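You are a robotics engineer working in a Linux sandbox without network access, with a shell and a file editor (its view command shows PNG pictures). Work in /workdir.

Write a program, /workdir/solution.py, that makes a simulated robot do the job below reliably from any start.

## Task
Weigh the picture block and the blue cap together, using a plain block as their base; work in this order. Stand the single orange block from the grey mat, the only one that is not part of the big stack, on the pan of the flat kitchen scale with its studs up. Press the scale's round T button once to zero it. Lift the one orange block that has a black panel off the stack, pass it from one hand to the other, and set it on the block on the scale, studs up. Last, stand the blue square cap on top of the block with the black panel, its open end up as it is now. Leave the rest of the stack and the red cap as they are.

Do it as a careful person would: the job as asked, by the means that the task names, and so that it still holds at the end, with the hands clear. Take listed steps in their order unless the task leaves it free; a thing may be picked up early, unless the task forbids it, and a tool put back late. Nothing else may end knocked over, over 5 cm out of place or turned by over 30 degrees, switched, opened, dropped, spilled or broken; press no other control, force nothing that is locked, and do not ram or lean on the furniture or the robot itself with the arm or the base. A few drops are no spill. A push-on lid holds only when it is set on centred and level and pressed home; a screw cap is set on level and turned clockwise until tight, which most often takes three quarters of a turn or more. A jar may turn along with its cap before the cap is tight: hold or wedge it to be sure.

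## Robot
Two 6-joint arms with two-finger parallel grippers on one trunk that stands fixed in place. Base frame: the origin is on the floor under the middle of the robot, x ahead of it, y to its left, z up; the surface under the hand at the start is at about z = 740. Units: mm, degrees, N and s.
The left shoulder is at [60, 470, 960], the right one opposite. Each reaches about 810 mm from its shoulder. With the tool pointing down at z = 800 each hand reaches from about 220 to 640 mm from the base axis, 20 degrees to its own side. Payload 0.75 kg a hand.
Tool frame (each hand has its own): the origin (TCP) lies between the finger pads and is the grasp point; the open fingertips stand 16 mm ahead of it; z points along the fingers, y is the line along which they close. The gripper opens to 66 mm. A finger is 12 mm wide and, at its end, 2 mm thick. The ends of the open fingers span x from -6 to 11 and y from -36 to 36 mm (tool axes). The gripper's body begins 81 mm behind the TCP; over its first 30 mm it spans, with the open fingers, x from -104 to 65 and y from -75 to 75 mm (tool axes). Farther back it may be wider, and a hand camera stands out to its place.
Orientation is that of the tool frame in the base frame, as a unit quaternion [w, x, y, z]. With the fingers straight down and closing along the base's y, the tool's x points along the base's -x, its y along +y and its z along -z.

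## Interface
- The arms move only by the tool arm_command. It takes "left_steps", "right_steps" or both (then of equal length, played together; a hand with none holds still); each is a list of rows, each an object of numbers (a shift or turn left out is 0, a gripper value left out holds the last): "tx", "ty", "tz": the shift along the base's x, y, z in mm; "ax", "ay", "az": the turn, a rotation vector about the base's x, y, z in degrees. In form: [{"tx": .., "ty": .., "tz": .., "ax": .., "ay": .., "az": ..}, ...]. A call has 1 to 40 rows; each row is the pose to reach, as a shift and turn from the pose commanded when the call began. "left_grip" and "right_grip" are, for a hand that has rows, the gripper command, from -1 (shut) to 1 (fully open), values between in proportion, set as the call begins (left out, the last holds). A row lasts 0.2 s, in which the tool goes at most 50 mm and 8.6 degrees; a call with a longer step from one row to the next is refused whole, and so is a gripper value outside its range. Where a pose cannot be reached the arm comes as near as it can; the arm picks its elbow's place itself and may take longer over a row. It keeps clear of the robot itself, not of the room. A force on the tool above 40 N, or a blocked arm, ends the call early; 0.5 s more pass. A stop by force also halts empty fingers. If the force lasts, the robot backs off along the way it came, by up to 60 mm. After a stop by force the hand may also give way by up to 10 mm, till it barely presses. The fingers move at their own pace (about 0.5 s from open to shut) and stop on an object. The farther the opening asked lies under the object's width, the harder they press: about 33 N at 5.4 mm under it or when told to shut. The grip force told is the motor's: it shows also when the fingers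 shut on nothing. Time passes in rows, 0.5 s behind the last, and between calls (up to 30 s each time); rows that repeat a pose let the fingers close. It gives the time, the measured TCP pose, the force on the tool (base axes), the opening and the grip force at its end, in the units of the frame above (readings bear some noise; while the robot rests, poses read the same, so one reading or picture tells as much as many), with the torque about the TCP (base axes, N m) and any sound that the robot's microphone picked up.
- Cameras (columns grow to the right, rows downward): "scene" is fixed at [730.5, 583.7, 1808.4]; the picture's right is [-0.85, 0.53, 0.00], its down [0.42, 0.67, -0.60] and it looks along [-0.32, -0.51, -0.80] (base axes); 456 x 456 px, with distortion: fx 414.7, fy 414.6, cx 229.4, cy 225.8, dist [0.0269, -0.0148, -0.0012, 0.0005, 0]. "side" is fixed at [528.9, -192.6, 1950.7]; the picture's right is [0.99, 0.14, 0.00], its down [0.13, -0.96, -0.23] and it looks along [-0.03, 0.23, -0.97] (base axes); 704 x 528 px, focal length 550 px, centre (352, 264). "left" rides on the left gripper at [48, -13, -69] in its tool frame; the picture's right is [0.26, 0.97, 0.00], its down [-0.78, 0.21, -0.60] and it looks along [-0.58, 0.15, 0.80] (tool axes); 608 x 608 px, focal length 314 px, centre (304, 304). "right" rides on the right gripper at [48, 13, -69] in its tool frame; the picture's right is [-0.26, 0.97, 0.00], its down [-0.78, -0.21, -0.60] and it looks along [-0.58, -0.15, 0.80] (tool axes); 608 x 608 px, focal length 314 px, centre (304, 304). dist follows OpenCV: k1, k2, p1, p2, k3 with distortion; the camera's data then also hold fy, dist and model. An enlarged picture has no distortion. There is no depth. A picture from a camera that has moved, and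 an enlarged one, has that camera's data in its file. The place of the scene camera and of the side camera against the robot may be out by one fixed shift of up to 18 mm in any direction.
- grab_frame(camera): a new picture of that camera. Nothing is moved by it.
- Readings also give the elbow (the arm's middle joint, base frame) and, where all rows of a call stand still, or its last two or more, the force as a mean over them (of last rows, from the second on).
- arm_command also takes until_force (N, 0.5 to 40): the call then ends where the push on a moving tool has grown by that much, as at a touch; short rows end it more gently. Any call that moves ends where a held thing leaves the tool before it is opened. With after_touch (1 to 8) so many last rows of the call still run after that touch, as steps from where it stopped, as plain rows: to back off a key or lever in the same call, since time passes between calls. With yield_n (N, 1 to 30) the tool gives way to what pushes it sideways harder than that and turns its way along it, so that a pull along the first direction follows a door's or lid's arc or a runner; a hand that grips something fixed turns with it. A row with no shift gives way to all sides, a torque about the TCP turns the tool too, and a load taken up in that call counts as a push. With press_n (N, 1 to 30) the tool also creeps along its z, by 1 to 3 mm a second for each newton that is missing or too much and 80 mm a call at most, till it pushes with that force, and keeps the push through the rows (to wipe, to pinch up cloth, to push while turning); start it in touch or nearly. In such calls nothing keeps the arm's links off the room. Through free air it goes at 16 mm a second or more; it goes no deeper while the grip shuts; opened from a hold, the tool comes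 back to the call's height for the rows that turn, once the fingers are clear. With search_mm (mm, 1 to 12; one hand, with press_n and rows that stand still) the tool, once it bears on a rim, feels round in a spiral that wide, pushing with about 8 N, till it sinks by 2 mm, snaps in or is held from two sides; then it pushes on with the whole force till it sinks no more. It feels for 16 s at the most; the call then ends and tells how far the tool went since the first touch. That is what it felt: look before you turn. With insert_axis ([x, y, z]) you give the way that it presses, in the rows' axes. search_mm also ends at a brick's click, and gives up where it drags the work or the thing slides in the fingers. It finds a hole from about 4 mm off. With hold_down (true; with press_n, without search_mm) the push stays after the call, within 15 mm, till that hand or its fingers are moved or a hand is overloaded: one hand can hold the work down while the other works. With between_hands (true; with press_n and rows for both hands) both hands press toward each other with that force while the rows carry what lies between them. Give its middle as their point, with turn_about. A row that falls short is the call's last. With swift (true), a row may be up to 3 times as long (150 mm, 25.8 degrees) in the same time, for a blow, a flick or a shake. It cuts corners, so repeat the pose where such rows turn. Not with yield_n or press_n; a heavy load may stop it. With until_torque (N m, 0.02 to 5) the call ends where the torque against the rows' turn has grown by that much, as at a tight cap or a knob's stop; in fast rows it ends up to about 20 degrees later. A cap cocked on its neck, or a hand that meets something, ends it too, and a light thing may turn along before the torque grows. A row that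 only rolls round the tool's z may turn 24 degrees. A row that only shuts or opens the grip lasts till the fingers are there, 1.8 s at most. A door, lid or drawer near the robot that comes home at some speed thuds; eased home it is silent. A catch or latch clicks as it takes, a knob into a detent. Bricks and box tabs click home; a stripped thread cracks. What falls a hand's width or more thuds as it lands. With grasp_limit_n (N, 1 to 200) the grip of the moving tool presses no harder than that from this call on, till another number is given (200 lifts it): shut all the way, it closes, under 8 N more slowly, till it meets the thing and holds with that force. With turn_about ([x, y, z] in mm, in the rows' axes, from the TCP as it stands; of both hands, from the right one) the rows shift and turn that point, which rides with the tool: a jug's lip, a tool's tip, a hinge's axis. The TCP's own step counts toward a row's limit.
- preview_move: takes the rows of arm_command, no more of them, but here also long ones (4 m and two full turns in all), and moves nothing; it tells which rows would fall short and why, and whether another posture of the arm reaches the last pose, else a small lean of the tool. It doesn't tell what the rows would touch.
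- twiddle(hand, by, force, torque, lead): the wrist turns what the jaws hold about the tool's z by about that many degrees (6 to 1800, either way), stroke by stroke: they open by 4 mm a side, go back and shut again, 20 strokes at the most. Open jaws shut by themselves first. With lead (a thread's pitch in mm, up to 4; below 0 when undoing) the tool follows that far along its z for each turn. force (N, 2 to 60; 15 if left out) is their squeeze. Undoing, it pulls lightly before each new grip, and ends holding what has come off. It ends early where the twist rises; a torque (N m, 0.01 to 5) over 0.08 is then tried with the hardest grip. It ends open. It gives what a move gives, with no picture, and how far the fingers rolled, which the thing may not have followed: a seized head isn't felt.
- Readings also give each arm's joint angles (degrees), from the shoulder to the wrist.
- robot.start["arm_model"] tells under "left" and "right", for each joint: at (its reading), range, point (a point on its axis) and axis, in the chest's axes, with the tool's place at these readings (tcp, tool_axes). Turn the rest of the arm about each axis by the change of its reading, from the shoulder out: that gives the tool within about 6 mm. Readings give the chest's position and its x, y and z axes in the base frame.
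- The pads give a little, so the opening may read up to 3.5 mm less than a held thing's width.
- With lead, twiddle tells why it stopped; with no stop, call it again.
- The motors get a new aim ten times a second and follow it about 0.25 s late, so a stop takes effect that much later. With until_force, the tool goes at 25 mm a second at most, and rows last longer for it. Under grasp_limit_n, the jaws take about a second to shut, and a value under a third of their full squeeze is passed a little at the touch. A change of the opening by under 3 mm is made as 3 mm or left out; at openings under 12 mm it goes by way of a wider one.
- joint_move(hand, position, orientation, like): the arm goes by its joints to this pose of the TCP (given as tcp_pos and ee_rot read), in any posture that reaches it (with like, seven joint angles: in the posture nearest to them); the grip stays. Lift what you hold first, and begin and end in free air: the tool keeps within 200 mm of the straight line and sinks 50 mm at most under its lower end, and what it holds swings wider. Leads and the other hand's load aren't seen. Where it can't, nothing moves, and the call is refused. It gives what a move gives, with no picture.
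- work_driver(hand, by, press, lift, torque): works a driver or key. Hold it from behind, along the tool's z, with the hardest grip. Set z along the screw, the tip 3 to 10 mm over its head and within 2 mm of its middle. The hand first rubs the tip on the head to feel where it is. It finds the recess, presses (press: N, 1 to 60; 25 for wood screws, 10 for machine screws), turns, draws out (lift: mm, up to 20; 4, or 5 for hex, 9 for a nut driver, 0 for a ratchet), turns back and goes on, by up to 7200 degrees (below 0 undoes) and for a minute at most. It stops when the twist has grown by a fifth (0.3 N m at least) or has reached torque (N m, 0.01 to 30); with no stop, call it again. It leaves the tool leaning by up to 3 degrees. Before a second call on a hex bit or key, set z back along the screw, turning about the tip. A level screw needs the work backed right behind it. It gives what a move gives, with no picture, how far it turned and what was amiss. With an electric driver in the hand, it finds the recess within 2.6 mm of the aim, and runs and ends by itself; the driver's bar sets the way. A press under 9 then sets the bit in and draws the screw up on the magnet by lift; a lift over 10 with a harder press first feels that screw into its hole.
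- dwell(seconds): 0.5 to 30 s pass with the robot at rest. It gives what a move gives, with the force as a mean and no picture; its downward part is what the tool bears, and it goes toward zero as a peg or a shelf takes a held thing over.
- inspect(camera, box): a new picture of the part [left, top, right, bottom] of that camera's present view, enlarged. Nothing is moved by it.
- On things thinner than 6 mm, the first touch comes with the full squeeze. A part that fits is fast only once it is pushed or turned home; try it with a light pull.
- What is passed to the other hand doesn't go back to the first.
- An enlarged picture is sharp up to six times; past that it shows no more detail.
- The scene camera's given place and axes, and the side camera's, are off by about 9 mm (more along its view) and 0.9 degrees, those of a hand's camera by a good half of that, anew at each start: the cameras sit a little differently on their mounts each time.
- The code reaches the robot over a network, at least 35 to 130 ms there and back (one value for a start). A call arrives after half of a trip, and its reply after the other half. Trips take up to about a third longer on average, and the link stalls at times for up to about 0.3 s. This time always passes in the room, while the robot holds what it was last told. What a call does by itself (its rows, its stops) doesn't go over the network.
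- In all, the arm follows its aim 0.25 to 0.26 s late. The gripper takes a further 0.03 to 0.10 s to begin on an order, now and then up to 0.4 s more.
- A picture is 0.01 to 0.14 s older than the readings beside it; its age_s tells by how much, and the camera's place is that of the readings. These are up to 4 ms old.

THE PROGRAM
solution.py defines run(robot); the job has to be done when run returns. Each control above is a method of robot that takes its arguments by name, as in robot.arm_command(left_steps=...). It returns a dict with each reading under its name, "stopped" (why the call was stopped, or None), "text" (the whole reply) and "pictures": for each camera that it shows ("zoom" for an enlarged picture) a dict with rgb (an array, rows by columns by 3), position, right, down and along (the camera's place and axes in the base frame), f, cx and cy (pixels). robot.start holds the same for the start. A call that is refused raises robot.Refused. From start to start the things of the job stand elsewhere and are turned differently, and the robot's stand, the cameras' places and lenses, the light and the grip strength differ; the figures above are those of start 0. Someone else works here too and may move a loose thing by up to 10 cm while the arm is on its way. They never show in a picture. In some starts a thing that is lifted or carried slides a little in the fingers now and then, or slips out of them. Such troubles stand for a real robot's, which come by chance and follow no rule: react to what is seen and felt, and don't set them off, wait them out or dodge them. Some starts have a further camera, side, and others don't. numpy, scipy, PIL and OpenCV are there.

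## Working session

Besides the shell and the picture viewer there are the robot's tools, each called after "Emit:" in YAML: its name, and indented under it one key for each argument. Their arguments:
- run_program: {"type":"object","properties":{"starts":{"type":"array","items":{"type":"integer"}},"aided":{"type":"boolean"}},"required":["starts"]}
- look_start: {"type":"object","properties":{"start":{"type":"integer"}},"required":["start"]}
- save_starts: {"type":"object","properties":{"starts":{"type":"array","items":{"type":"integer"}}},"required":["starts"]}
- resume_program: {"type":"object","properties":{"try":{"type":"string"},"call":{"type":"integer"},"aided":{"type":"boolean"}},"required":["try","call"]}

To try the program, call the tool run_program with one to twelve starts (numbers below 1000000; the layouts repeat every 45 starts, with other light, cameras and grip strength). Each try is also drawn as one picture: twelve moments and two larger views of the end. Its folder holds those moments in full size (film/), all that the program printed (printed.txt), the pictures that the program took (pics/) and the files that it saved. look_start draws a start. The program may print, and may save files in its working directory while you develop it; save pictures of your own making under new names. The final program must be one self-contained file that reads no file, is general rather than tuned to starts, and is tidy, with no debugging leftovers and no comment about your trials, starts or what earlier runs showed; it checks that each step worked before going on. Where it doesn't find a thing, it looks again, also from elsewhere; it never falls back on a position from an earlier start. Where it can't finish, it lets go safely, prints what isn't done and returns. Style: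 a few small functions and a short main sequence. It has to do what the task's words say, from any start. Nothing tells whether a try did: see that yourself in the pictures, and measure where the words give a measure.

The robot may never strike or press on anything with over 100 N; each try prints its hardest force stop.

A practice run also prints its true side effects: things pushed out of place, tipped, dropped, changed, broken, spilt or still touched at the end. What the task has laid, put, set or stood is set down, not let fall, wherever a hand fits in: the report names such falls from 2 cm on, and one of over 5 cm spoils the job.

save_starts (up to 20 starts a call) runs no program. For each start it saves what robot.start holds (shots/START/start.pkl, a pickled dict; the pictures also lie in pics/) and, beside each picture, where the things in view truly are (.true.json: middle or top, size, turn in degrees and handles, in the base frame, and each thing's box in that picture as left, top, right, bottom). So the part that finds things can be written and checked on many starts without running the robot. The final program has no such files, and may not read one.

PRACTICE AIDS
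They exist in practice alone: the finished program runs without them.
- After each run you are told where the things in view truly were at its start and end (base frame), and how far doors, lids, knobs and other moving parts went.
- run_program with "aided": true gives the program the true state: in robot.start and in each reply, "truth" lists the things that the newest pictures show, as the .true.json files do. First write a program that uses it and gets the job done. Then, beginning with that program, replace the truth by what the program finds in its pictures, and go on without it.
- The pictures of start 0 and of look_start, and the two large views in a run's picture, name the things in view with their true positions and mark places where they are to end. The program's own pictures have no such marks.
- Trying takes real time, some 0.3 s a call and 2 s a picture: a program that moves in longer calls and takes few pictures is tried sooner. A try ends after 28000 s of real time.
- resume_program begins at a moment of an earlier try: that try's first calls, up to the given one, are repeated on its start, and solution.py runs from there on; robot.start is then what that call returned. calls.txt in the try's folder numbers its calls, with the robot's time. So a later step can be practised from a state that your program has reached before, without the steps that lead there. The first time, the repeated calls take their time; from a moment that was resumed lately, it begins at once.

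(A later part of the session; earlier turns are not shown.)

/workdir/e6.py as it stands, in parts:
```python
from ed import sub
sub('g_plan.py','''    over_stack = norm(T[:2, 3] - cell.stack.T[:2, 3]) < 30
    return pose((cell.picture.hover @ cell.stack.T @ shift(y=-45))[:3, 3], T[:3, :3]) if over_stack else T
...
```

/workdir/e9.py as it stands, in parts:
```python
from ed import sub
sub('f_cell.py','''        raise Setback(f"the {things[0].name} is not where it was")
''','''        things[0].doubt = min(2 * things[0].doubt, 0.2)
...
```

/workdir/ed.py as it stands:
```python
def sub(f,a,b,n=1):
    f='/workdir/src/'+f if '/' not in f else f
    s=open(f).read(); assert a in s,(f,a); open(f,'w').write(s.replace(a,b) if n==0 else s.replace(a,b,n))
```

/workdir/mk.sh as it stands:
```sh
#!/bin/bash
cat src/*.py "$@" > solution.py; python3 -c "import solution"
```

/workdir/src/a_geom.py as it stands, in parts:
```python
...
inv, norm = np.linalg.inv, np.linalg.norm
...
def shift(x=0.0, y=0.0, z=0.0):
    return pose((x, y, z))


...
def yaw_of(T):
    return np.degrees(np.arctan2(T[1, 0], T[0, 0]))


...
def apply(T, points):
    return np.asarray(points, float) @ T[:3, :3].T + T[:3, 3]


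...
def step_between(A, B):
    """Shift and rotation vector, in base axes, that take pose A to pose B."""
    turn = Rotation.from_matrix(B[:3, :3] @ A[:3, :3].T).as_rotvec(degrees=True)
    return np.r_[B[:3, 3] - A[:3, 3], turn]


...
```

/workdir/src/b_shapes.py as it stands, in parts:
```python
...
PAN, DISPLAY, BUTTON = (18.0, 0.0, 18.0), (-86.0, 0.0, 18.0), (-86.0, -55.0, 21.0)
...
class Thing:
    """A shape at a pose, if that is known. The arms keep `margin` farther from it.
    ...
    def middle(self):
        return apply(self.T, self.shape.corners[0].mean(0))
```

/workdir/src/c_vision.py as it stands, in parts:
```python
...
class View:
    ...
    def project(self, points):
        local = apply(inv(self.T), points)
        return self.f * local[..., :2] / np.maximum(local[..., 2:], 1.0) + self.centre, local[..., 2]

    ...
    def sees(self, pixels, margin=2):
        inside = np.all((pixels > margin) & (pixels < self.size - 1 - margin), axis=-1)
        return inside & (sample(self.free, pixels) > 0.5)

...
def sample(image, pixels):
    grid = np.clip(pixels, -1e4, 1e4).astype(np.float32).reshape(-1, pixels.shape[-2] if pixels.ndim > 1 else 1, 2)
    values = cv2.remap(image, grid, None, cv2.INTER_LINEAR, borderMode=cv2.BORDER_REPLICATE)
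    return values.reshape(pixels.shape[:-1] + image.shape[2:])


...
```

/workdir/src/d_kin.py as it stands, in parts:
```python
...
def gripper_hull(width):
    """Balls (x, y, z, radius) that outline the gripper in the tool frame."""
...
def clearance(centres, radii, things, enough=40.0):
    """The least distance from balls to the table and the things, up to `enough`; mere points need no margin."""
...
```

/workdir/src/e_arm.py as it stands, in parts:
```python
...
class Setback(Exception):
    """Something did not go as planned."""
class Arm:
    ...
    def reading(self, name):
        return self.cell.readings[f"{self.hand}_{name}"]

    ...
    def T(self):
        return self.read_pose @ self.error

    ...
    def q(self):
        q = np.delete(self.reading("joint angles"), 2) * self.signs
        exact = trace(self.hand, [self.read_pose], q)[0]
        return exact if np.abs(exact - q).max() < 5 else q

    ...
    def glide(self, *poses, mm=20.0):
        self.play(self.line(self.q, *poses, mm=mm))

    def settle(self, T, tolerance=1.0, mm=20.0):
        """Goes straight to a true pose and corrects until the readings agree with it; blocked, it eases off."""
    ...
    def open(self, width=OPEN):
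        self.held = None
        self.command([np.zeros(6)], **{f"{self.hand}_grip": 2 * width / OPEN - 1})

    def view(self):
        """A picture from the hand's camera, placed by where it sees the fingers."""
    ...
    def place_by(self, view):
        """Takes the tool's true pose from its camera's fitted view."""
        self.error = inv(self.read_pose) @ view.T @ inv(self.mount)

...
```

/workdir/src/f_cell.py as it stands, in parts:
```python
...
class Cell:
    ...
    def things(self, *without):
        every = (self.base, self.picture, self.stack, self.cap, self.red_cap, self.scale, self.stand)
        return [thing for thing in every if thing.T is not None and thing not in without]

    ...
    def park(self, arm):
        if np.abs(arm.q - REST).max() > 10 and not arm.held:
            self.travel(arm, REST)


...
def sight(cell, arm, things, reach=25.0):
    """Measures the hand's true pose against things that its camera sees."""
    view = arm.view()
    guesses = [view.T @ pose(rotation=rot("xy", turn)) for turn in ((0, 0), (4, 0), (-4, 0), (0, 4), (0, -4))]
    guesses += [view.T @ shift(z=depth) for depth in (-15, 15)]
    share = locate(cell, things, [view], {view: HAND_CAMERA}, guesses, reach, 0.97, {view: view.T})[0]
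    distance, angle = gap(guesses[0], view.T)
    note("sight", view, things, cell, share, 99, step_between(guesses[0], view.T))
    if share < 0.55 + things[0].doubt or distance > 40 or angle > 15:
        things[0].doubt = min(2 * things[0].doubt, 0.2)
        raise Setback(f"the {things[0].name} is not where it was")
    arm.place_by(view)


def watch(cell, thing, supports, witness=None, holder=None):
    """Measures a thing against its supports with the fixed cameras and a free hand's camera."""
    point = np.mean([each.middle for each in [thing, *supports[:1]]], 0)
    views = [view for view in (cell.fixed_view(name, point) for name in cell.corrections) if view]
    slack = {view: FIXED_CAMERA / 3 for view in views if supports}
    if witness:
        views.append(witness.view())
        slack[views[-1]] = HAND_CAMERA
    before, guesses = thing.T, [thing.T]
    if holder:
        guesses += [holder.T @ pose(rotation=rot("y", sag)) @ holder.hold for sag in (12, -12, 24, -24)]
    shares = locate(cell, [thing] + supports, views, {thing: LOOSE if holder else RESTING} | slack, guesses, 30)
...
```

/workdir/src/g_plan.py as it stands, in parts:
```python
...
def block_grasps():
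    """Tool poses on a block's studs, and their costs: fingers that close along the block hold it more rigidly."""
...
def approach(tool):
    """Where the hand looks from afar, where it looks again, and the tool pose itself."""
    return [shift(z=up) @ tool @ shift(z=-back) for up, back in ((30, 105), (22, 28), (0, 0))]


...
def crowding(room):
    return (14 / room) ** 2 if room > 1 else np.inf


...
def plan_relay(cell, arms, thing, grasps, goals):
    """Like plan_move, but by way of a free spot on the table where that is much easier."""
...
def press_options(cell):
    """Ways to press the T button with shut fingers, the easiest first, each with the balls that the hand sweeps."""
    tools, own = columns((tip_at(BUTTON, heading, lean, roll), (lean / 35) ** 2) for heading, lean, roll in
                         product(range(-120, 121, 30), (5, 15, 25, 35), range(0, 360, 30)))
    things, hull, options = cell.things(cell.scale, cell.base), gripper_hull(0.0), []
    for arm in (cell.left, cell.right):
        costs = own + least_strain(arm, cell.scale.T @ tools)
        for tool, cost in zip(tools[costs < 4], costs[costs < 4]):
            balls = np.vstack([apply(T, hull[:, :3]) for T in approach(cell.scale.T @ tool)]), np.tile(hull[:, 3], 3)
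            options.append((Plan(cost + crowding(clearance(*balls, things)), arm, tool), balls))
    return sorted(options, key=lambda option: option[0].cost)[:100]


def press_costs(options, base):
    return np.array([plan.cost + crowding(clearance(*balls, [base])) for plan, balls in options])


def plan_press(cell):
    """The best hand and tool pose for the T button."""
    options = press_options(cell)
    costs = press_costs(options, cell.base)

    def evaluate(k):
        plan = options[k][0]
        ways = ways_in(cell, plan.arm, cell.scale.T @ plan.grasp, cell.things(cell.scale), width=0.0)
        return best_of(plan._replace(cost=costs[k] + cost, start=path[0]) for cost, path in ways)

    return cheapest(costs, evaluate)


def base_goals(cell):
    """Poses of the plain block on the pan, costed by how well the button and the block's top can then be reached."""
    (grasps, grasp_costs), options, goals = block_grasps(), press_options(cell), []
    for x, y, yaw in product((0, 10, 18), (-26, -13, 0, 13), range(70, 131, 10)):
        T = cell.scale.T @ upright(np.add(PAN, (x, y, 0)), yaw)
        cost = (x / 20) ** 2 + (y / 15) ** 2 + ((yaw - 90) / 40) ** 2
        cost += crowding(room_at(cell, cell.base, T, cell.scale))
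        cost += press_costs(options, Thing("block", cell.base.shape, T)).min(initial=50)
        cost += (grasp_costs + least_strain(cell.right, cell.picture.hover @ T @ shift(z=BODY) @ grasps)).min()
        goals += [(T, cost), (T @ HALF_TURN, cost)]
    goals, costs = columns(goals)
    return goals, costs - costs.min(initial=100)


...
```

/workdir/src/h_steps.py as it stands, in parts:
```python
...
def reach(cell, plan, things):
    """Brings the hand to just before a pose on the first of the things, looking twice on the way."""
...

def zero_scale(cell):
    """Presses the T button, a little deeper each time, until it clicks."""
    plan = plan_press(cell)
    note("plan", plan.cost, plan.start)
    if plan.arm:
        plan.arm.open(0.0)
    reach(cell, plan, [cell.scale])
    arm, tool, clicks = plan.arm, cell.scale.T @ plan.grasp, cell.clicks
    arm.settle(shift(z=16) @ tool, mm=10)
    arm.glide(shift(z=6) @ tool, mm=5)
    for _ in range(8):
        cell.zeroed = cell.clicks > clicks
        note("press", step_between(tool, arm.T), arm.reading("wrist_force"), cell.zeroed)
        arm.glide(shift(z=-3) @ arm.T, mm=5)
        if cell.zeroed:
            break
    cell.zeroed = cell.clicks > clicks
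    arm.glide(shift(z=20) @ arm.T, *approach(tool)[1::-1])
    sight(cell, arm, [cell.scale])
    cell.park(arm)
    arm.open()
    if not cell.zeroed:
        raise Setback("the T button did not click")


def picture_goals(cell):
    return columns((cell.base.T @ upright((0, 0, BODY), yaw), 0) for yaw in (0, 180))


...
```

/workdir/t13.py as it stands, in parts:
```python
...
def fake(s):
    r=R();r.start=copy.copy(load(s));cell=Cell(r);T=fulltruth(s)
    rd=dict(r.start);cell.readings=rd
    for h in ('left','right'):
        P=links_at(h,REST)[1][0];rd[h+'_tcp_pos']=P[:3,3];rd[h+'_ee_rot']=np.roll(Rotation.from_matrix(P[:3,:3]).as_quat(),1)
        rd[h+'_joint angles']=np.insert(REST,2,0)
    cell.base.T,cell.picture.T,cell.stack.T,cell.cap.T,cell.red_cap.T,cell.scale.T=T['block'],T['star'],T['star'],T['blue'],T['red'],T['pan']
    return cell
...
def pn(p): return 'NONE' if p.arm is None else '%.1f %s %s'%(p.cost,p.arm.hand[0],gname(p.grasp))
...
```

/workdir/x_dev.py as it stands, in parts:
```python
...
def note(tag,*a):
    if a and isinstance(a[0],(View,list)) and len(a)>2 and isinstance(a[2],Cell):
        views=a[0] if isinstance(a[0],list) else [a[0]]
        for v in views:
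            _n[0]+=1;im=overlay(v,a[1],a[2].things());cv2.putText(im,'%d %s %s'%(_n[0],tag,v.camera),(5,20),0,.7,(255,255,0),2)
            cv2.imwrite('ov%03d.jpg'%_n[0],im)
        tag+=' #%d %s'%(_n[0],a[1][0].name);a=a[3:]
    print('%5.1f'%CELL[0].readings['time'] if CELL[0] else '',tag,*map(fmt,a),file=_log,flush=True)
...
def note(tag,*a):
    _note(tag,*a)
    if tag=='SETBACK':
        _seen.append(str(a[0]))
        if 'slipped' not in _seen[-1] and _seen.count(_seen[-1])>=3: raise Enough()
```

View /workdir/v/a.png

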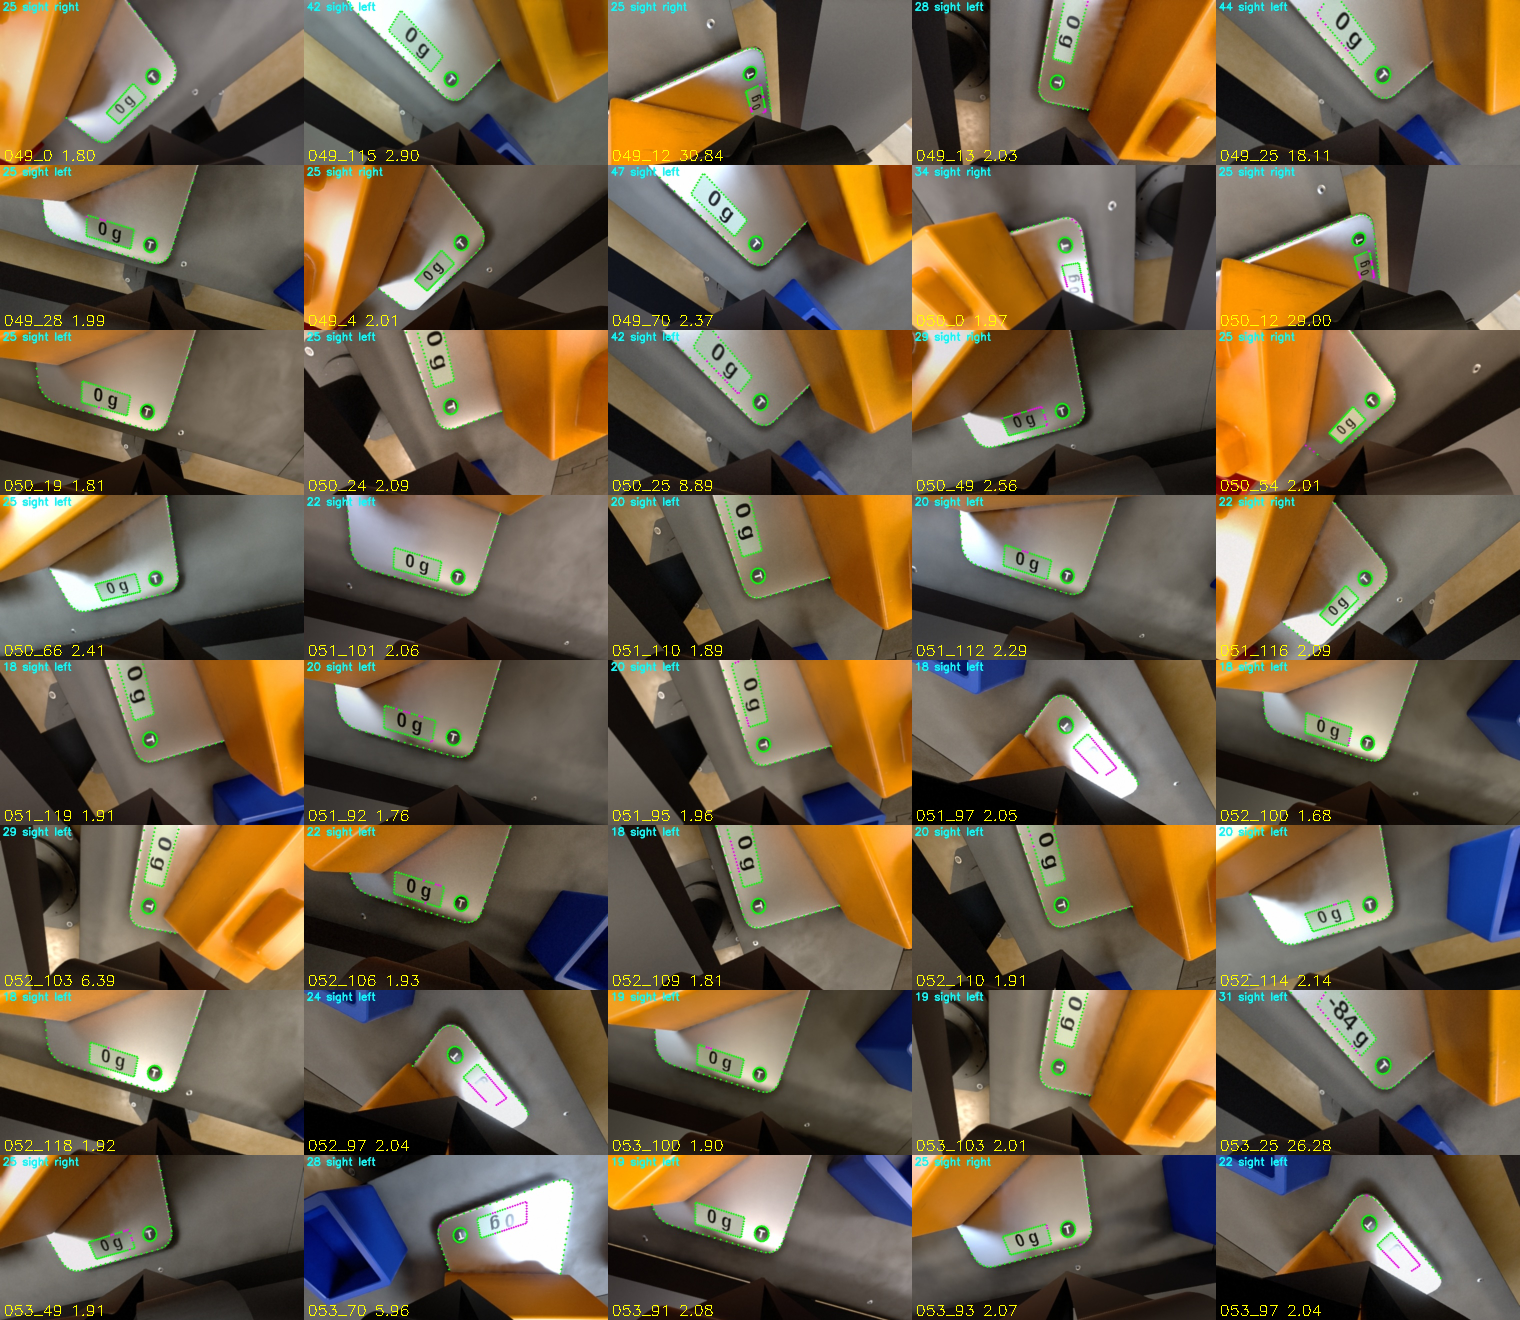

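```bash
cd /workdir && cat t13.py; cat ed.py; ls shots | wc -l; ls shots | tr '\n' ' '; sed -n 1,8p runs/049_start12/log.txt | cut -c1-400; grep -n -A14 "STEP zeroing" runs/049_start12/log.txt | cut -c1-200; grep -B3 "STEP zeroing" runs/049_start12/log.txt | cut -c1-200;  grep "truth plain" runs/049_start12/log.txt | tail -1
```

```text
from dev import *
import time,copy
def note(*a): pass
class R: pass
def fake(s):
    r=R();r.start=copy.copy(load(s));cell=Cell(r);T=fulltruth(s)
    rd=dict(r.start);cell.readings=rd
    for h in ('left','right'):
        P=links_at(h,REST)[1][0];rd[h+'_tcp_pos']=P[:3,3];rd[h+'_ee_rot']=np.roll(Rotation.from_matrix(P[:3,:3]).as_quat(),1)
        rd[h+'_joint angles']=np.insert(REST,2,0)
    cell.base.T,cell.picture.T,cell.stack.T,cell.cap.T,cell.red_cap.T,cell.scale.T=T['block'],T['star'],T['star'],T['blue'],T['red'],T['pan']
    return cell
def gname(g):
    lean=np.degrees(np.arccos(-g[2,2]));return '%s%d%s'%('s' if abs(g[0,1])>.5 else 'a',round(lean),'u' if g[2,0]>.01 else 'd' if g[2,0]<-.01 else '')
def pn(p): return 'NONE' if p.arm is None else '%.1f %s %s'%(p.cost,p.arm.hand[0],gname(p.grasp))
def zs(c,p):
    q=p.arm.line(p.start,*approach(c.picture.T@p.grasp)[1:])[-1]
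    k,path=way_across(c,p.arm,c.picture,p.grasp,q,c.picture.hover@c.picture.T,p.goal)
    return ' z%s'%((links_at('left',path)[1]@inv(p.grasp))[::len(path)//7+1,2,3].astype(int)-740)
if __name__=='__main__':
  for s in range(int(sys.argv[1]),int(sys.argv[2])):
    c=fake(s);t0=time.time();o='%2d'%s
    p=plan_relay(c,[c.left,c.right],c.base,block_grasps(),base_goals(c));o+=' base '+pn(p)
    if p.sequel: o+=' via %s %d '%(p.goal[:2,3],yaw_of(p.goal))+pn(p.sequel);p=p.sequel
    c.base.T=p.goal;o+=' %s %d (%.0fs)'%(np.round(apply(inv(c.scale.T),p.goal[:3,3])-PAN)[:2].astype(int),yaw_of(p.goal)%180,time.time()-t0)
    p=plan_press(c);o+=' | press '+pn(p);t0=time.time()
    G=c.base.T@shift(z=BODY);GG=np.array([G,G@upright((0,0,0),180)]);p=plan_offer(c,GG);o+=' | pass '+pn(p)
    if p.arm: o+=zs(c,p)+' %s %d '%(p.goal[:3,3].astype(int),yaw_of(p.goal))+pn(plan_taking(c,p.goal,p.grasp,GG))+' (%.0fs)'%(time.time()-t0)
    c.picture.T=G;t0=time.time()
    goals=columns((G@upright((0,0,STUD_TOP),y),0) for y in range(0,360,15))
    p=plan_relay(c,[c.left,c.right],c.cap,cap_grasps(),goals);o+=' | cap '+pn(p)+(' via' if p.sequel else '')+' (%.0fs)'%(time.time()-t0)
    print(o,flush=True)
def sub(f,a,b,n=1):
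    f='/workdir/src/'+f if '/' not in f else f
    s=open(f).read(); assert a in s,(f,a); open(f,'w').write(s.replace(a,b) if n==0 else s.replace(a,b,n))
30
0 1 10 11 12 13 14 15 16 17 18 19 2 20 21 22 23 24 25 26 27 28 29 3 4 5 6 7 8 9   1.3 travel left (35 35 35 35) 35
  3.5 travel right (35 35 35 35) 35
  4.9 travel left (35 35 35 35) 35
 17.0 travel left (35 35 35 35) 35
 20.4 travel right (35 35 35 35) 35
 22.0 travel right (35 35 35 35) 35
 24.3 map #4 plain block ((0.99 483) (0.83 359) (0.84 314) (0.77 287) (0.88 417)) ([ 659.5 -218.   740.4] [740.8 271.2 898.8] [ 299.5 -278.5  739.6] [306.3 263.7 738.8] [295.3  43.7 740.9])
 24.3 STEP standing the plain block on the scale
51: 86.3 STEP zeroing the scale
52- 86.3 plan 30.84 [  51.8   16.4  109.1 -135.5  -49.2  114.1]
53- 90.9 travel right (35 35 35 35) 35
54- 96.3 locate scale (0.80 0.79 0.79 0.79 0.80 0.80 0.80)
55- 96.3 sight #23 scale 0.80 99 [ 5.8  2.9 -6.4  0.3 -3.5  2.4]
56- 99.4 locate scale (0.91 0.90 0.91 0.91 0.90 0.90 0.91)
57- 99.4 sight #24 scale 0.91 99 [-2.4 -0.3 -0.3  0.5 -1.3  0.3]
58-109.0 press [ 0.3  2.   9.3  0.6 -0.2  0.2] (-5.20 -9.00 5.50) False
59-109.7 press [ 0.9  2.6  6.7  0.8 -0.4  0.1] (-4.30 -8.70 6.50) False
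60-110.5 press [ 1.1  2.7  3.8  0.8 -0.4  0.1] (-5.10 -8.70 6.70) False
61-111.2 press [ 1.4  3.2  1.8  0.9 -0.5  0. ] (-3.40 -6.40 6.30) False
62-112.0 press [ 1.1  3.2 -0.5  1.  -0.5 -0. ] (-3.90 -5.30 6.60) False
63-112.7 press [ 1.4  3.4 -2.2  0.9 -0.4 -0.1] (-6.30 -11.50 9.80) True
64-115.8 locate scale (0.88 0.88 0.88 0.88 0.84 0.88 0.88)
65-115.8 sight #25 scale 0.88 99 [-0.8  0.1  0.1 -0.1 -0.2  0.1]
 86.3 recheck red cap [-0.4  0.3 -0.2  0.  -0.  -1. ]
 86.3 locate scale (0.72 0.72)
 86.3 recheck scale [ 0.5  0.  -0.1 -0.   0.   0.2]
 86.3 STEP zeroing the scale
 86.3 truth plain block (331.00 62.00 821.00) 40.00 tilt 0 | est [327.9  56.  821.9] -50.71 0.01
```

```bash
cd /workdir && cp -r src src_bak3 && python3 - <<'E'
from ed import sub
sub('g_plan.py','''    return sorted(options, key=lambda option: option[0].cost)[:100]


def press_costs(options, base):
    return np.array([plan.cost + crowding(clearance(*balls, [base])) for plan, balls in options])
''','''    return sorted(options, key=lambda option: option[0].cost)


def press_costs(cell, options, base_pose, spare=np.inf):
    """The options' costs beside the plain block, which must not be touched while the scale is zeroed.

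    Options that can't come within `spare` of the best are left out."""
    block, costs = Thing("block", cell.base.shape, base_pose, margin=8), []
    for plan, balls in options:
        if plan.cost > min(costs, default=np.inf) + spare:
            break
        costs.append(plan.cost + crowding(clearance(*balls, [block])))
    return np.array(costs)
''')
sub('g_plan.py','costs = press_costs(options, cell.base)','costs = press_costs(cell, options, cell.base.T)')
sub('g_plan.py','press_costs(options, Thing("block", cell.base.shape, T)).min(initial=50)','press_costs(cell, options, T, -0.2).min(initial=50)')
E
cat dev.py | head -40
cat > t26.py <<'E'
from t13 import *
import t13
rng=np.random.default_rng(0)
for s in range(int(sys.argv[1]),int(sys.argv[2])):
    c=fake(s);t0=time.time();o='%2d'%s
    G=base_goals(c);t1=time.time()
    p=plan_relay(c,[c.left,c.right],c.base,block_grasps(),G);o+=' base '+pn(p)
    if p.sequel: p=p.sequel;o+=' via '+pn(p)
    o+=' %s %d (%.0fs)'%(np.round(apply(inv(c.scale.T),p.goal[:3,3])-PAN)[:2].astype(int),yaw_of(p.goal)%180,t1-t0)
    for d in ((0,0),(-6,-4)):
        c.base.T=shift(*d)@p.goal;q=plan_press(c)
        tool=c.scale.T@q.grasp;h=gripper_hull(0.)
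        b=np.vstack([apply(T,h[:,:3]) for T in approach(tool)]),np.tile(h[:,3],3)
        o+=' | press '+pn(q)+' base %.0f other %.0f'%(clearance(b[0]+(0,0,1e-9),b[1],[c.base],200) if 0 else min(clearance(b[0]+(0,0,500),b[1],[Thing('',c.base.shape,shift(z=500)@c.base.T)],200),200),clearance(b[0]+(0,0,500),b[1],[Thing('',t.shape,shift(z=500)@t.T) for t in c.things(c.base,c.scale)],200))
    print(o,flush=True)
E
(python3 t26.py 0 15 > o1.txt 2>&1 &  python3 t26.py 15 30 > o2.txt 2>&1; wait); cat o1.txt o2.txt
```

```text
import glob,sys
exec(''.join(open(f).read() for f in sorted(glob.glob('/workdir/src/*.py'))))
from u import load,truth,loadpic
def overlay(view,things,scene=(),k=1):
    im=np.ascontiguousarray(view.rgb[:,:,::-1].clip(0,255).astype(np.uint8))
    im=cv2.resize(im,None,fx=k,fy=k,interpolation=cv2.INTER_CUBIC)
    scene=list(things)+[t for t in scene if t not in things]
    for t in things:
        m=match_edges(t,view,scene,3,False)
        if m is None: continue
        e,n=edge_errors(t,view,m)[:2]
        px=(view.project(apply(t.T,m[0]))[0]+.5)*k-.5
        for p,ok in zip(px,m[3]&(abs(e)<.8+n)):
            cv2.circle(im,tuple(np.rint(p*16).astype(int)),20,(0,255,0) if ok else (255,0,255),-1,cv2.LINE_AA,4)
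    return im
def sheet(ims,cols,w=None,out='/workdir/v/a.png'):
    if w: ims=[cv2.resize(im,(w,int(w*im.shape[0]/im.shape[1])),interpolation=cv2.INTER_AREA) for im in ims]
    H=max(i.shape[0] for i in ims);W=max(i.shape[1] for i in ims)
    o=np.zeros(((len(ims)+cols-1)//cols*H,cols*W,3),np.uint8)
    for k,im in enumerate(ims): o[k//cols*H:k//cols*H+im.shape[0],k%cols*W:k%cols*W+im.shape[1]]=im
    cv2.imwrite(out,o)
def truepose(t):
    if 'top' in t: return upright([t['top'][0]-18,t['top'][1],740],t['yaw']+90)
    return upright([*t['centre'][:2],t['foot_top_z'][0]],t['yaw']+90)
np.set_printoptions(precision=1,suppress=True,linewidth=160)

import pickle
def unview(d):
    v=View.__new__(View);v.__dict__.update(d);v.rgb=v.rgb.astype(np.float32);v.free=v.free.astype(np.float32);return v
def fulltruth(s):
    T=truth(s)
    if 'red' not in T: T['red']=dict(centre=[T['pan']['top'][0]-8,T['pan']['top'][1]+220],foot_top_z=[740],yaw=-90)
    return {k:truepose(t) for k,t in T.items()}
 0 base 3.4 r a70u [10  0] 99 (2s) | press 2.2 r s15 base 30 other 50 | press 2.2 r s15d base 28 other 51
 1 base 4.8 r s60u [10  0] 130 (2s) | press 2.1 l a15 base 29 other 21 | press 2.6 l a15 base 22 other 21
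 2 base 3.2 r s60u [10  0] 119 (3s) | press 2.4 l a15 base 26 other 51 | press 3.1 r a25 base 27 other 49
 3 base 2.0 r s15u [18  0] 109 (2s) | press 2.0 r a5u base 26 other 44 | press 2.8 r a5u base 21 other 48
 4 base 1.1 r s15d [18  0] 109 (2s) | press 2.0 r a5u base 26 other 50 | press 2.8 r a5u base 21 other 48
 5 base 2.9 r s30u [0 0] 119 (3s) | press 2.5 l s15 base 27 other 48 | press 2.9 l s15u base 24 other 50
 6 base 1.7 r s15d [18  0] 109 (2s) | press 2.1 r a5u base 28 other 21 | press 2.8 r a5u base 21 other 21
 7 base 4.5 r a70u [10  0] 79 (2s) | press 2.7 l a15d base 22 other 26 | press 4.6 l a15d base 16 other 26
 8 base 2.1 r s30d [10  0] 109 (3s) | press 2.8 r a5u base 20 other 51 | press 3.2 r a15u base 25 other 45
 9 base 1.9 r s30d [10  0] 119 (4s) | press 2.3 r a15 base 26 other 51 | press 3.2 r a25 base 27 other 49
10 base 2.7 r s45u [10  0] 119 (3s) | press 2.4 l a15 base 26 other 48 | press 3.1 r a25 base 27 other 41
11 base 3.9 r a70u [18  0] 89 (2s) | press 3.6 l a5u base 18 other 48 | press 6.3 l a15u base 16 other 42
12 base 3.4 r s45d [18 13] 130 (6s) | press 9.4 r s35d base 22 other 38 | press 10.8 r s35u base 20 other 37
13 base 7.2 r a70d [10  0] 89 (2s) | press 2.4 l s15d base 24 other 51 | press 2.9 l s15u base 22 other 48
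14 base 1.7 r s0 [18  0] 109 (2s) | press 2.0 r a5u base 26 other 50 | press 2.8 r a5u base 21 other 48
15 base 1.2 r s30u [0 0] 100 (2s) | press 2.3 r a15d base 27 other 55 | press 2.8 r a15d base 21 other 55
16 base 3.0 r s45u [0 0] 130 (2s) | press 3.2 l a15 base 22 other 16 | press 4.1 l a15u base 23 other 18
17 base 1.4 r s15u [18  0] 109 (3s) | press 2.1 r a5u base 26 other 50 | press 2.8 r a15 base 21 other 51
18 base 2.7 r a70u [0 0] 100 (2s) | press 2.4 r a15d base 27 other 55 | press 2.9 r a15d base 21 other 55
19 base 2.2 r s45u [0 0] 119 (2s) | press 2.9 l a15u base 27 other 46 | press 3.7 l a15u base 20 other 46
20 base 2.8 r s60u [0 0] 109 (3s) | press 2.5 l s15d base 30 other 57 | press 2.6 l a15u base 27 other 49
21 base 4.5 r a70d [18  0] 109 (3s) | press 2.3 l a5u base 26 other 50 | press 3.0 r a25 base 27 other 49
22 base 2.7 r s60u [10  0] 119 (3s) | press 2.5 r a15 base 26 other 51 | press 2.9 r a25 base 27 other 49
23 base 1.4 r s0 [18  0] 99 (2s) | press 2.4 r a5u base 24 other 48 | press 3.9 r a5u base 17 other 48
24 base 3.4 r a70u [0 0] 99 (3s) | press 2.4 l a15d base 27 other 35 | press 2.9 l s15u base 24 other 26
25 base 5.7 r s30d via 1.5 l s15d [ 18 -26] 69 (2s) | press 2.6 l s15d base 23 other 27 | press 3.1 l s15d base 20 other 27
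26 base 1.3 r s15u [0 0] 100 (2s) | press 2.3 r a15d base 27 other 55 | press 2.8 r a15d base 21 other 55
27 base 2.4 r s45u [0 0] 109 (3s) | press 2.3 r a15 base 28 other 39 | press 2.5 r a15u base 27 other 49
28 base 2.2 r s45u [0 0] 119 (3s) | press 2.9 l a15u base 27 other 46 | press 3.7 l a15u base 20 other 46
29 base 3.2 r s60u [0 0] 109 (3s) | press 2.4 l a15d base 29 other 54 | press 2.5 l a15u base 27 other 49
```

```bash
cd /workdir && python3 - <<'E'
from ed import sub
sub('f_cell.py','''    """Measures the hand's true pose against things that its camera sees."""''','''    """Measures the hand's true pose against things that its camera sees; returns the view."""''')
sub('f_cell.py','''        raise Setback(f"the {things[0].name} is not where it was")
    arm.place_by(view)
''','''        raise Setback(f"the {things[0].name} is not where it was")
    arm.place_by(view)
    if things[0] is cell.scale: note("ink", shows_weight(cell.scale, view))
    return view


def shows_weight(scale, view):
    """Whether there is writing at both ends of the scale's display; "0 g" takes up only its middle."""
    patches = np.add(DISPLAY, [list(product(range(-8, 9), end * np.arange(17, 27), [0])) for end in (-1, 1)])
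    pixels = view.project(apply(scale.T, patches))[0]
    green = sample(view.rgb, pixels)[..., 1]
    ink = np.mean(green < 0.6 * np.percentile(green, 75, axis=1, keepdims=True), 1)
    note("inks", view.sees(pixels).all(), list(ink))
    return view.sees(pixels).all() and ink.min() > 0.05
''')
s=open('src/h_steps.py').read()
a=s.index('def zero_scale');b=s.index('def picture_goals')
s=s[:a]+'''def press_button(cell, arm, tool):
    """Presses a little deeper each time until a click is heard, then once more to be sure, and backs off."""
    clicks = cell.clicks
    arm.settle(shift(z=16) @ tool, mm=10)
    arm.glide(shift(z=6) @ tool, mm=5)
    for _ in range(8):
        cell.zeroed = cell.clicks > clicks
        note("press", step_between(tool, arm.T), arm.reading("wrist_force"), cell.zeroed)
        arm.glide(shift(z=-3) @ arm.T, mm=5)
        if cell.zeroed:
            break
    cell.zeroed = cell.clicks > clicks
    arm.glide(shift(z=20) @ arm.T, *approach(tool)[1::-1])


def zero_scale(cell):
    plan = plan_press(cell)
    note("plan", plan.cost, plan.start)
    if plan.arm:
        plan.arm.open(0.0)
    reach(cell, plan, [cell.scale])
    press_button(cell, plan.arm, cell.scale.T @ plan.grasp)
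    if shows_weight(cell.scale, sight(cell, plan.arm, [cell.scale])):
        cell.zeroed = False
    cell.park(plan.arm)
    plan.arm.open()
    if not cell.zeroed:
        raise Setback("the scale is not zeroed")


'''+s[b:]
open('src/h_steps.py','w').write(s)
E
./mk.sh x_dev.py
```

```text
(no output)
```

Emit:
run_program:
  starts: [25,12,57,56,52,58,61,115,46,68]
  aided: true

```text
start 25: the program ran to its end; ended at 479 s after 498 calls; force stops 0; side effects: none; picture: runs/054_start25/film.png
truly, at the start (base frame, mm): block middle [619.0, -177.0, 803.0], turned -137.0 degrees; scale pan top [398.0, 267.0, 758.0], turned -90.0 degrees; scale tare button middle [294.0, 212.0, 759.0], slid to -0.0 (shut 0.0, open 2.0); star block middle [744.0, 383.0, 962.0], turned -93.0 degrees; cap marker middle [257.0, 87.0, 787.0], turned -178.0 degrees
truly, at the end (base frame, mm): block middle [409.0, 246.0, 821.0], turned 161.0 degrees; scale tare button middle [294.0, 212.0, 759.0], slid to -0.0 (shut 0.0, open 2.0); star block middle [407.0, 244.0, 923.0], turned 161.0 degrees; cap marker middle [405.0, 243.0, 1034.0], turned 177.0 degrees
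truly, parts that move: scale tare button slides from 0 (shut) to 2 (open) mm: -0 at the start, -0 to 2 on the way, -0 at the end
Setback: the picture block slipped out of the left hand
Setback: the picture block does not sit down

start 12: the program ran to its end; ended at 265 s after 280 calls; force stops 0; side effects: none; picture: runs/054_start12/film.png
truly, at the start (base frame, mm): block middle [666.0, -207.0, 803.0], turned 88.0 degrees; scale pan top [316.0, 50.0, 758.0], turned -90.0 degrees; star block middle [744.0, 283.0, 962.0], turned -93.0 degrees; cap marker middle [306.0, -272.0, 787.0], turned 85.0 degrees; cap marker middle [308.0, 270.0, 787.0], turned -90.0 degrees
truly, at the end (base frame, mm): block middle [335.0, 62.0, 821.0], turned 40.0 degrees; scale tare button middle [212.0, -5.0, 759.0], slid to -0.0 (shut 0.0, open 2.0); star block middle [336.0, 64.0, 923.0], turned -140.0 degrees; cap marker middle [335.0, 64.0, 1034.0], turned 40.0 degrees
truly, parts that move: scale tare button slides from 0 (shut) to 2 (open) mm: -0 at the start, -0 to 2 on the way, -0 at the end

start 57: the program ran to its end; ended at 288 s after 277 calls; force stops 0; side effects: none; picture: runs/054_start57/film.png
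truly, at the start (base frame, mm): block middle [666.0, -207.0, 803.0], turned 88.0 degrees; scale pan top [316.0, 50.0, 758.0], turned -90.0 degrees; scale tare button middle [212.0, -5.0, 759.0], slid to -0.0 (shut 0.0, open 2.0); star block middle [744.0, 283.0, 962.0], turned -93.0 degrees; cap marker middle [306.0, -272.0, 787.0], turned 85.0 degrees; cap marker middle [308.0, 270.0, 787.0], turned -90.0 degrees
truly, at the end (base frame, mm): block middle [335.0, 50.0, 821.0], turned -151.0 degrees; scale tare button middle [212.0, -5.0, 759.0], slid to -0.0 (shut 0.0, open 2.0); star block middle [337.0, 50.0, 923.0], turned -151.0 degrees; cap marker middle [337.0, 49.0, 1034.0], turned 43.0 degrees
truly, parts that move: scale tare button slides from 0 (shut) to 2 (open) mm: -0 at the start, -0 to 2 on the way, -0 at the end
Setback: the blue cap is not where it was

start 56: the program ran to its end; ended at 270 s after 291 calls; force stops 0; side effects: none; picture: runs/054_start56/film.png
truly, at the start (base frame, mm): block middle [554.0, -173.0, 803.0], turned -9.0 degrees; scale pan top [348.0, 214.0, 758.0], turned -90.0 degrees; scale tare button middle [244.0, 159.0, 759.0], slid to -0.0 (shut 0.0, open 2.0); star block middle [694.0, 283.0, 962.0], turned -93.0 degrees; cap marker middle [372.0, -134.0, 787.0], turned 63.0 degrees
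truly, at the end (base frame, mm): block middle [364.0, 215.0, 821.0], turned 0.0 degrees; scale tare button middle [244.0, 159.0, 759.0], slid to -0.0 (shut 0.0, open 2.0); star block middle [365.0, 214.0, 923.0], turned 180.0 degrees; cap marker middle [363.0, 212.0, 1034.0], turned 15.0 degrees
truly, parts that move: scale tare button slides from 0 (shut) to 2 (open) mm: -0 at the start, -0 to 2 on the way, -0 at the end
Setback: there is no way to carry the picture block

start 52: the program ran to its end; ended at 316 s after 295 calls; force stops 0; side effects: none; picture: runs/054_start52/film.png
truly, at the start (base frame, mm): block middle [585.0, -233.0, 803.0], turned 63.0 degrees; scale pan top [398.0, 194.0, 758.0], turned -90.0 degrees; scale tare button middle [294.0, 139.0, 759.0], slid to -0.0 (shut 0.0, open 2.0); star block middle [744.0, 283.0, 962.0], turned -93.0 degrees; cap marker middle [274.0, 20.0, 787.0], turned -160.0 degrees
truly, at the end (base frame, mm): block middle [408.0, 198.0, 821.0], turned 170.0 degrees; scale tare button middle [294.0, 139.0, 759.0], slid to -0.0 (shut 0.0, open 2.0); star block middle [409.0, 195.0, 923.0], turned 170.0 degrees; cap marker middle [404.0, 197.0, 1034.0], turned -115.0 degrees
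truly, parts that move: scale tare button slides from 0 (shut) to 2 (open) mm: -0 at the start, -0 to 2 on the way, -0 at the end
Setback: the blue cap is not where it was

start 58: the program ran to its end; ended at 309 s after 275 calls; force stops 0; side effects: none; picture: runs/054_start58/film.png
truly, at the start (base frame, mm): block middle [624.0, -221.0, 803.0], turned 109.0 degrees; scale pan top [398.0, 178.0, 758.0], turned -90.0 degrees; scale tare button middle [294.0, 123.0, 759.0], slid to -0.0 (shut 0.0, open 2.0); star block middle [744.0, 233.0, 962.0], turned -93.0 degrees; cap marker middle [388.0, -22.0, 787.0], turned -20.0 degrees
truly, at the end (base frame, mm): block middle [408.0, 177.0, 821.0], turned -179.0 degrees; scale tare button middle [294.0, 123.0, 759.0], slid to -0.0 (shut 0.0, open 2.0); star block middle [407.0, 177.0, 923.0], turned -179.0 degrees; cap marker middle [407.0, 178.0, 1034.0], turned -74.0 degrees
truly, parts that move: scale tare button slides from 0 (shut) to 2 (open) mm: -0 at the start, -0 to 2 on the way, -0 at the end

start 61: the program ran to its end; ended at 258 s after 263 calls; force stops 0; side effects: none; picture: runs/054_start61/film.png
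truly, at the start (base frame, mm): block middle [670.0, -261.0, 803.0], turned -14.0 degrees; scale pan top [348.0, 185.0, 758.0], turned -90.0 degrees; scale tare button middle [244.0, 130.0, 759.0], slid to -0.0 (shut 0.0, open 2.0); star block middle [694.0, 233.0, 962.0], turned -93.0 degrees; cap marker middle [247.0, -31.0, 787.0], turned -95.0 degrees; scale middle [330.0, 185.0, 749.0], turned -90.0 degrees
truly, at the end (base frame, mm): block middle [362.0, 186.0, 821.0], turned 41.0 degrees; scale tare button middle [244.0, 130.0, 759.0], slid to -0.0 (shut 0.0, open 2.0); star block middle [366.0, 186.0, 923.0], turned -140.0 degrees; cap marker middle [365.0, 182.0, 1034.0], turned -95.0 degrees
truly, parts that move: scale tare button slides from 0 (shut) to 2 (open) mm: -0 at the start, -0 to 2 on the way, -0 at the end

start 115: the program ran to its end; ended at 572 s after 608 calls; force stops 0; side effects: none; picture: runs/054_start115/film.png
truly, at the start (base frame, mm): block middle [619.0, -177.0, 803.0], turned -137.0 degrees; scale pan top [398.0, 267.0, 758.0], turned -90.0 degrees; scale tare button middle [294.0, 212.0, 759.0], slid to -0.0 (shut 0.0, open 2.0); star block middle [744.0, 383.0, 962.0], turned -93.0 degrees; cap marker middle [257.0, 87.0, 787.0], turned -178.0 degrees
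truly, at the end (base frame, mm): block middle [398.0, 256.0, 821.0], turned 160.0 degrees; scale tare button middle [294.0, 212.0, 759.0], slid to -0.0 (shut 0.0, open 2.0); star block middle [397.0, 258.0, 923.0], turned 161.0 degrees; cap marker middle [394.0, 259.0, 1034.0], turned 177.0 degrees
truly, parts that move: scale tare button slides from 0 (shut) to 2 (open) mm: -0 at the start, -0 to 2 on the way, -0 at the end
Setback: the picture block slipped out of the right hand
Setback: the picture block does not sit down
Setback: the picture block does not sit down

start 46: the program ran to its end; ended at 283 s after 272 calls; force stops 0; side effects: none; picture: runs/054_start46/film.png
truly, at the start (base frame, mm): block middle [665.0, -259.0, 803.0], turned -128.0 degrees; scale pan top [348.0, 201.0, 758.0], turned -90.0 degrees; scale tare button middle [244.0, 146.0, 759.0], slid to -0.0 (shut 0.0, open 2.0); star block middle [694.0, 283.0, 962.0], turned -93.0 degrees; cap marker middle [350.0, 42.0, 787.0], turned -107.0 degrees
truly, at the end (base frame, mm): block middle [360.0, 200.0, 821.0], turned -140.0 degrees; scale tare button middle [244.0, 146.0, 759.0], slid to -0.0 (shut 0.0, open 2.0); star block middle [359.0, 199.0, 923.0], turned -140.0 degrees; cap marker middle [361.0, 200.0, 1034.0], turned -110.0 degrees
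truly, parts that move: scale tare button slides from 0 (shut) to 2 (open) mm: -0 at the start, -0 to 2 on the way, -0 at the end

start 68: the program ran to its end; ended at 276 s after 258 calls; force stops 0; side effects: none; picture: runs/054_start68/film.png
truly, at the start (base frame, mm): block middle [579.0, -383.0, 803.0], turned 88.0 degrees; scale pan top [348.0, -113.0, 758.0], turned -90.0 degrees; scale tare button middle [244.0, -168.0, 759.0], slid to -0.0 (shut 0.0, open 2.0); star block middle [694.0, 183.0, 962.0], turned -93.0 degrees; cap marker middle [300.0, -333.0, 787.0], turned 152.0 degrees
truly, at the end (base frame, mm): block middle [366.0, -112.0, 821.0], turned -170.0 degrees; scale pan top [348.0, -113.0, 758.0], turned -90.0 degrees; scale tare button middle [244.0, -168.0, 759.0], slid to -0.0 (shut 0.0, open 2.0); star block middle [366.0, -112.0, 923.0], turned -170.0 degrees; cap marker middle [364.0, -114.0, 1034.0], turned 129.0 degrees
truly, parts that move: scale tare button slides from 0 (shut) to 2 (open) mm: -0 at the start, -0 to 2 on the way, -0 at the end
```

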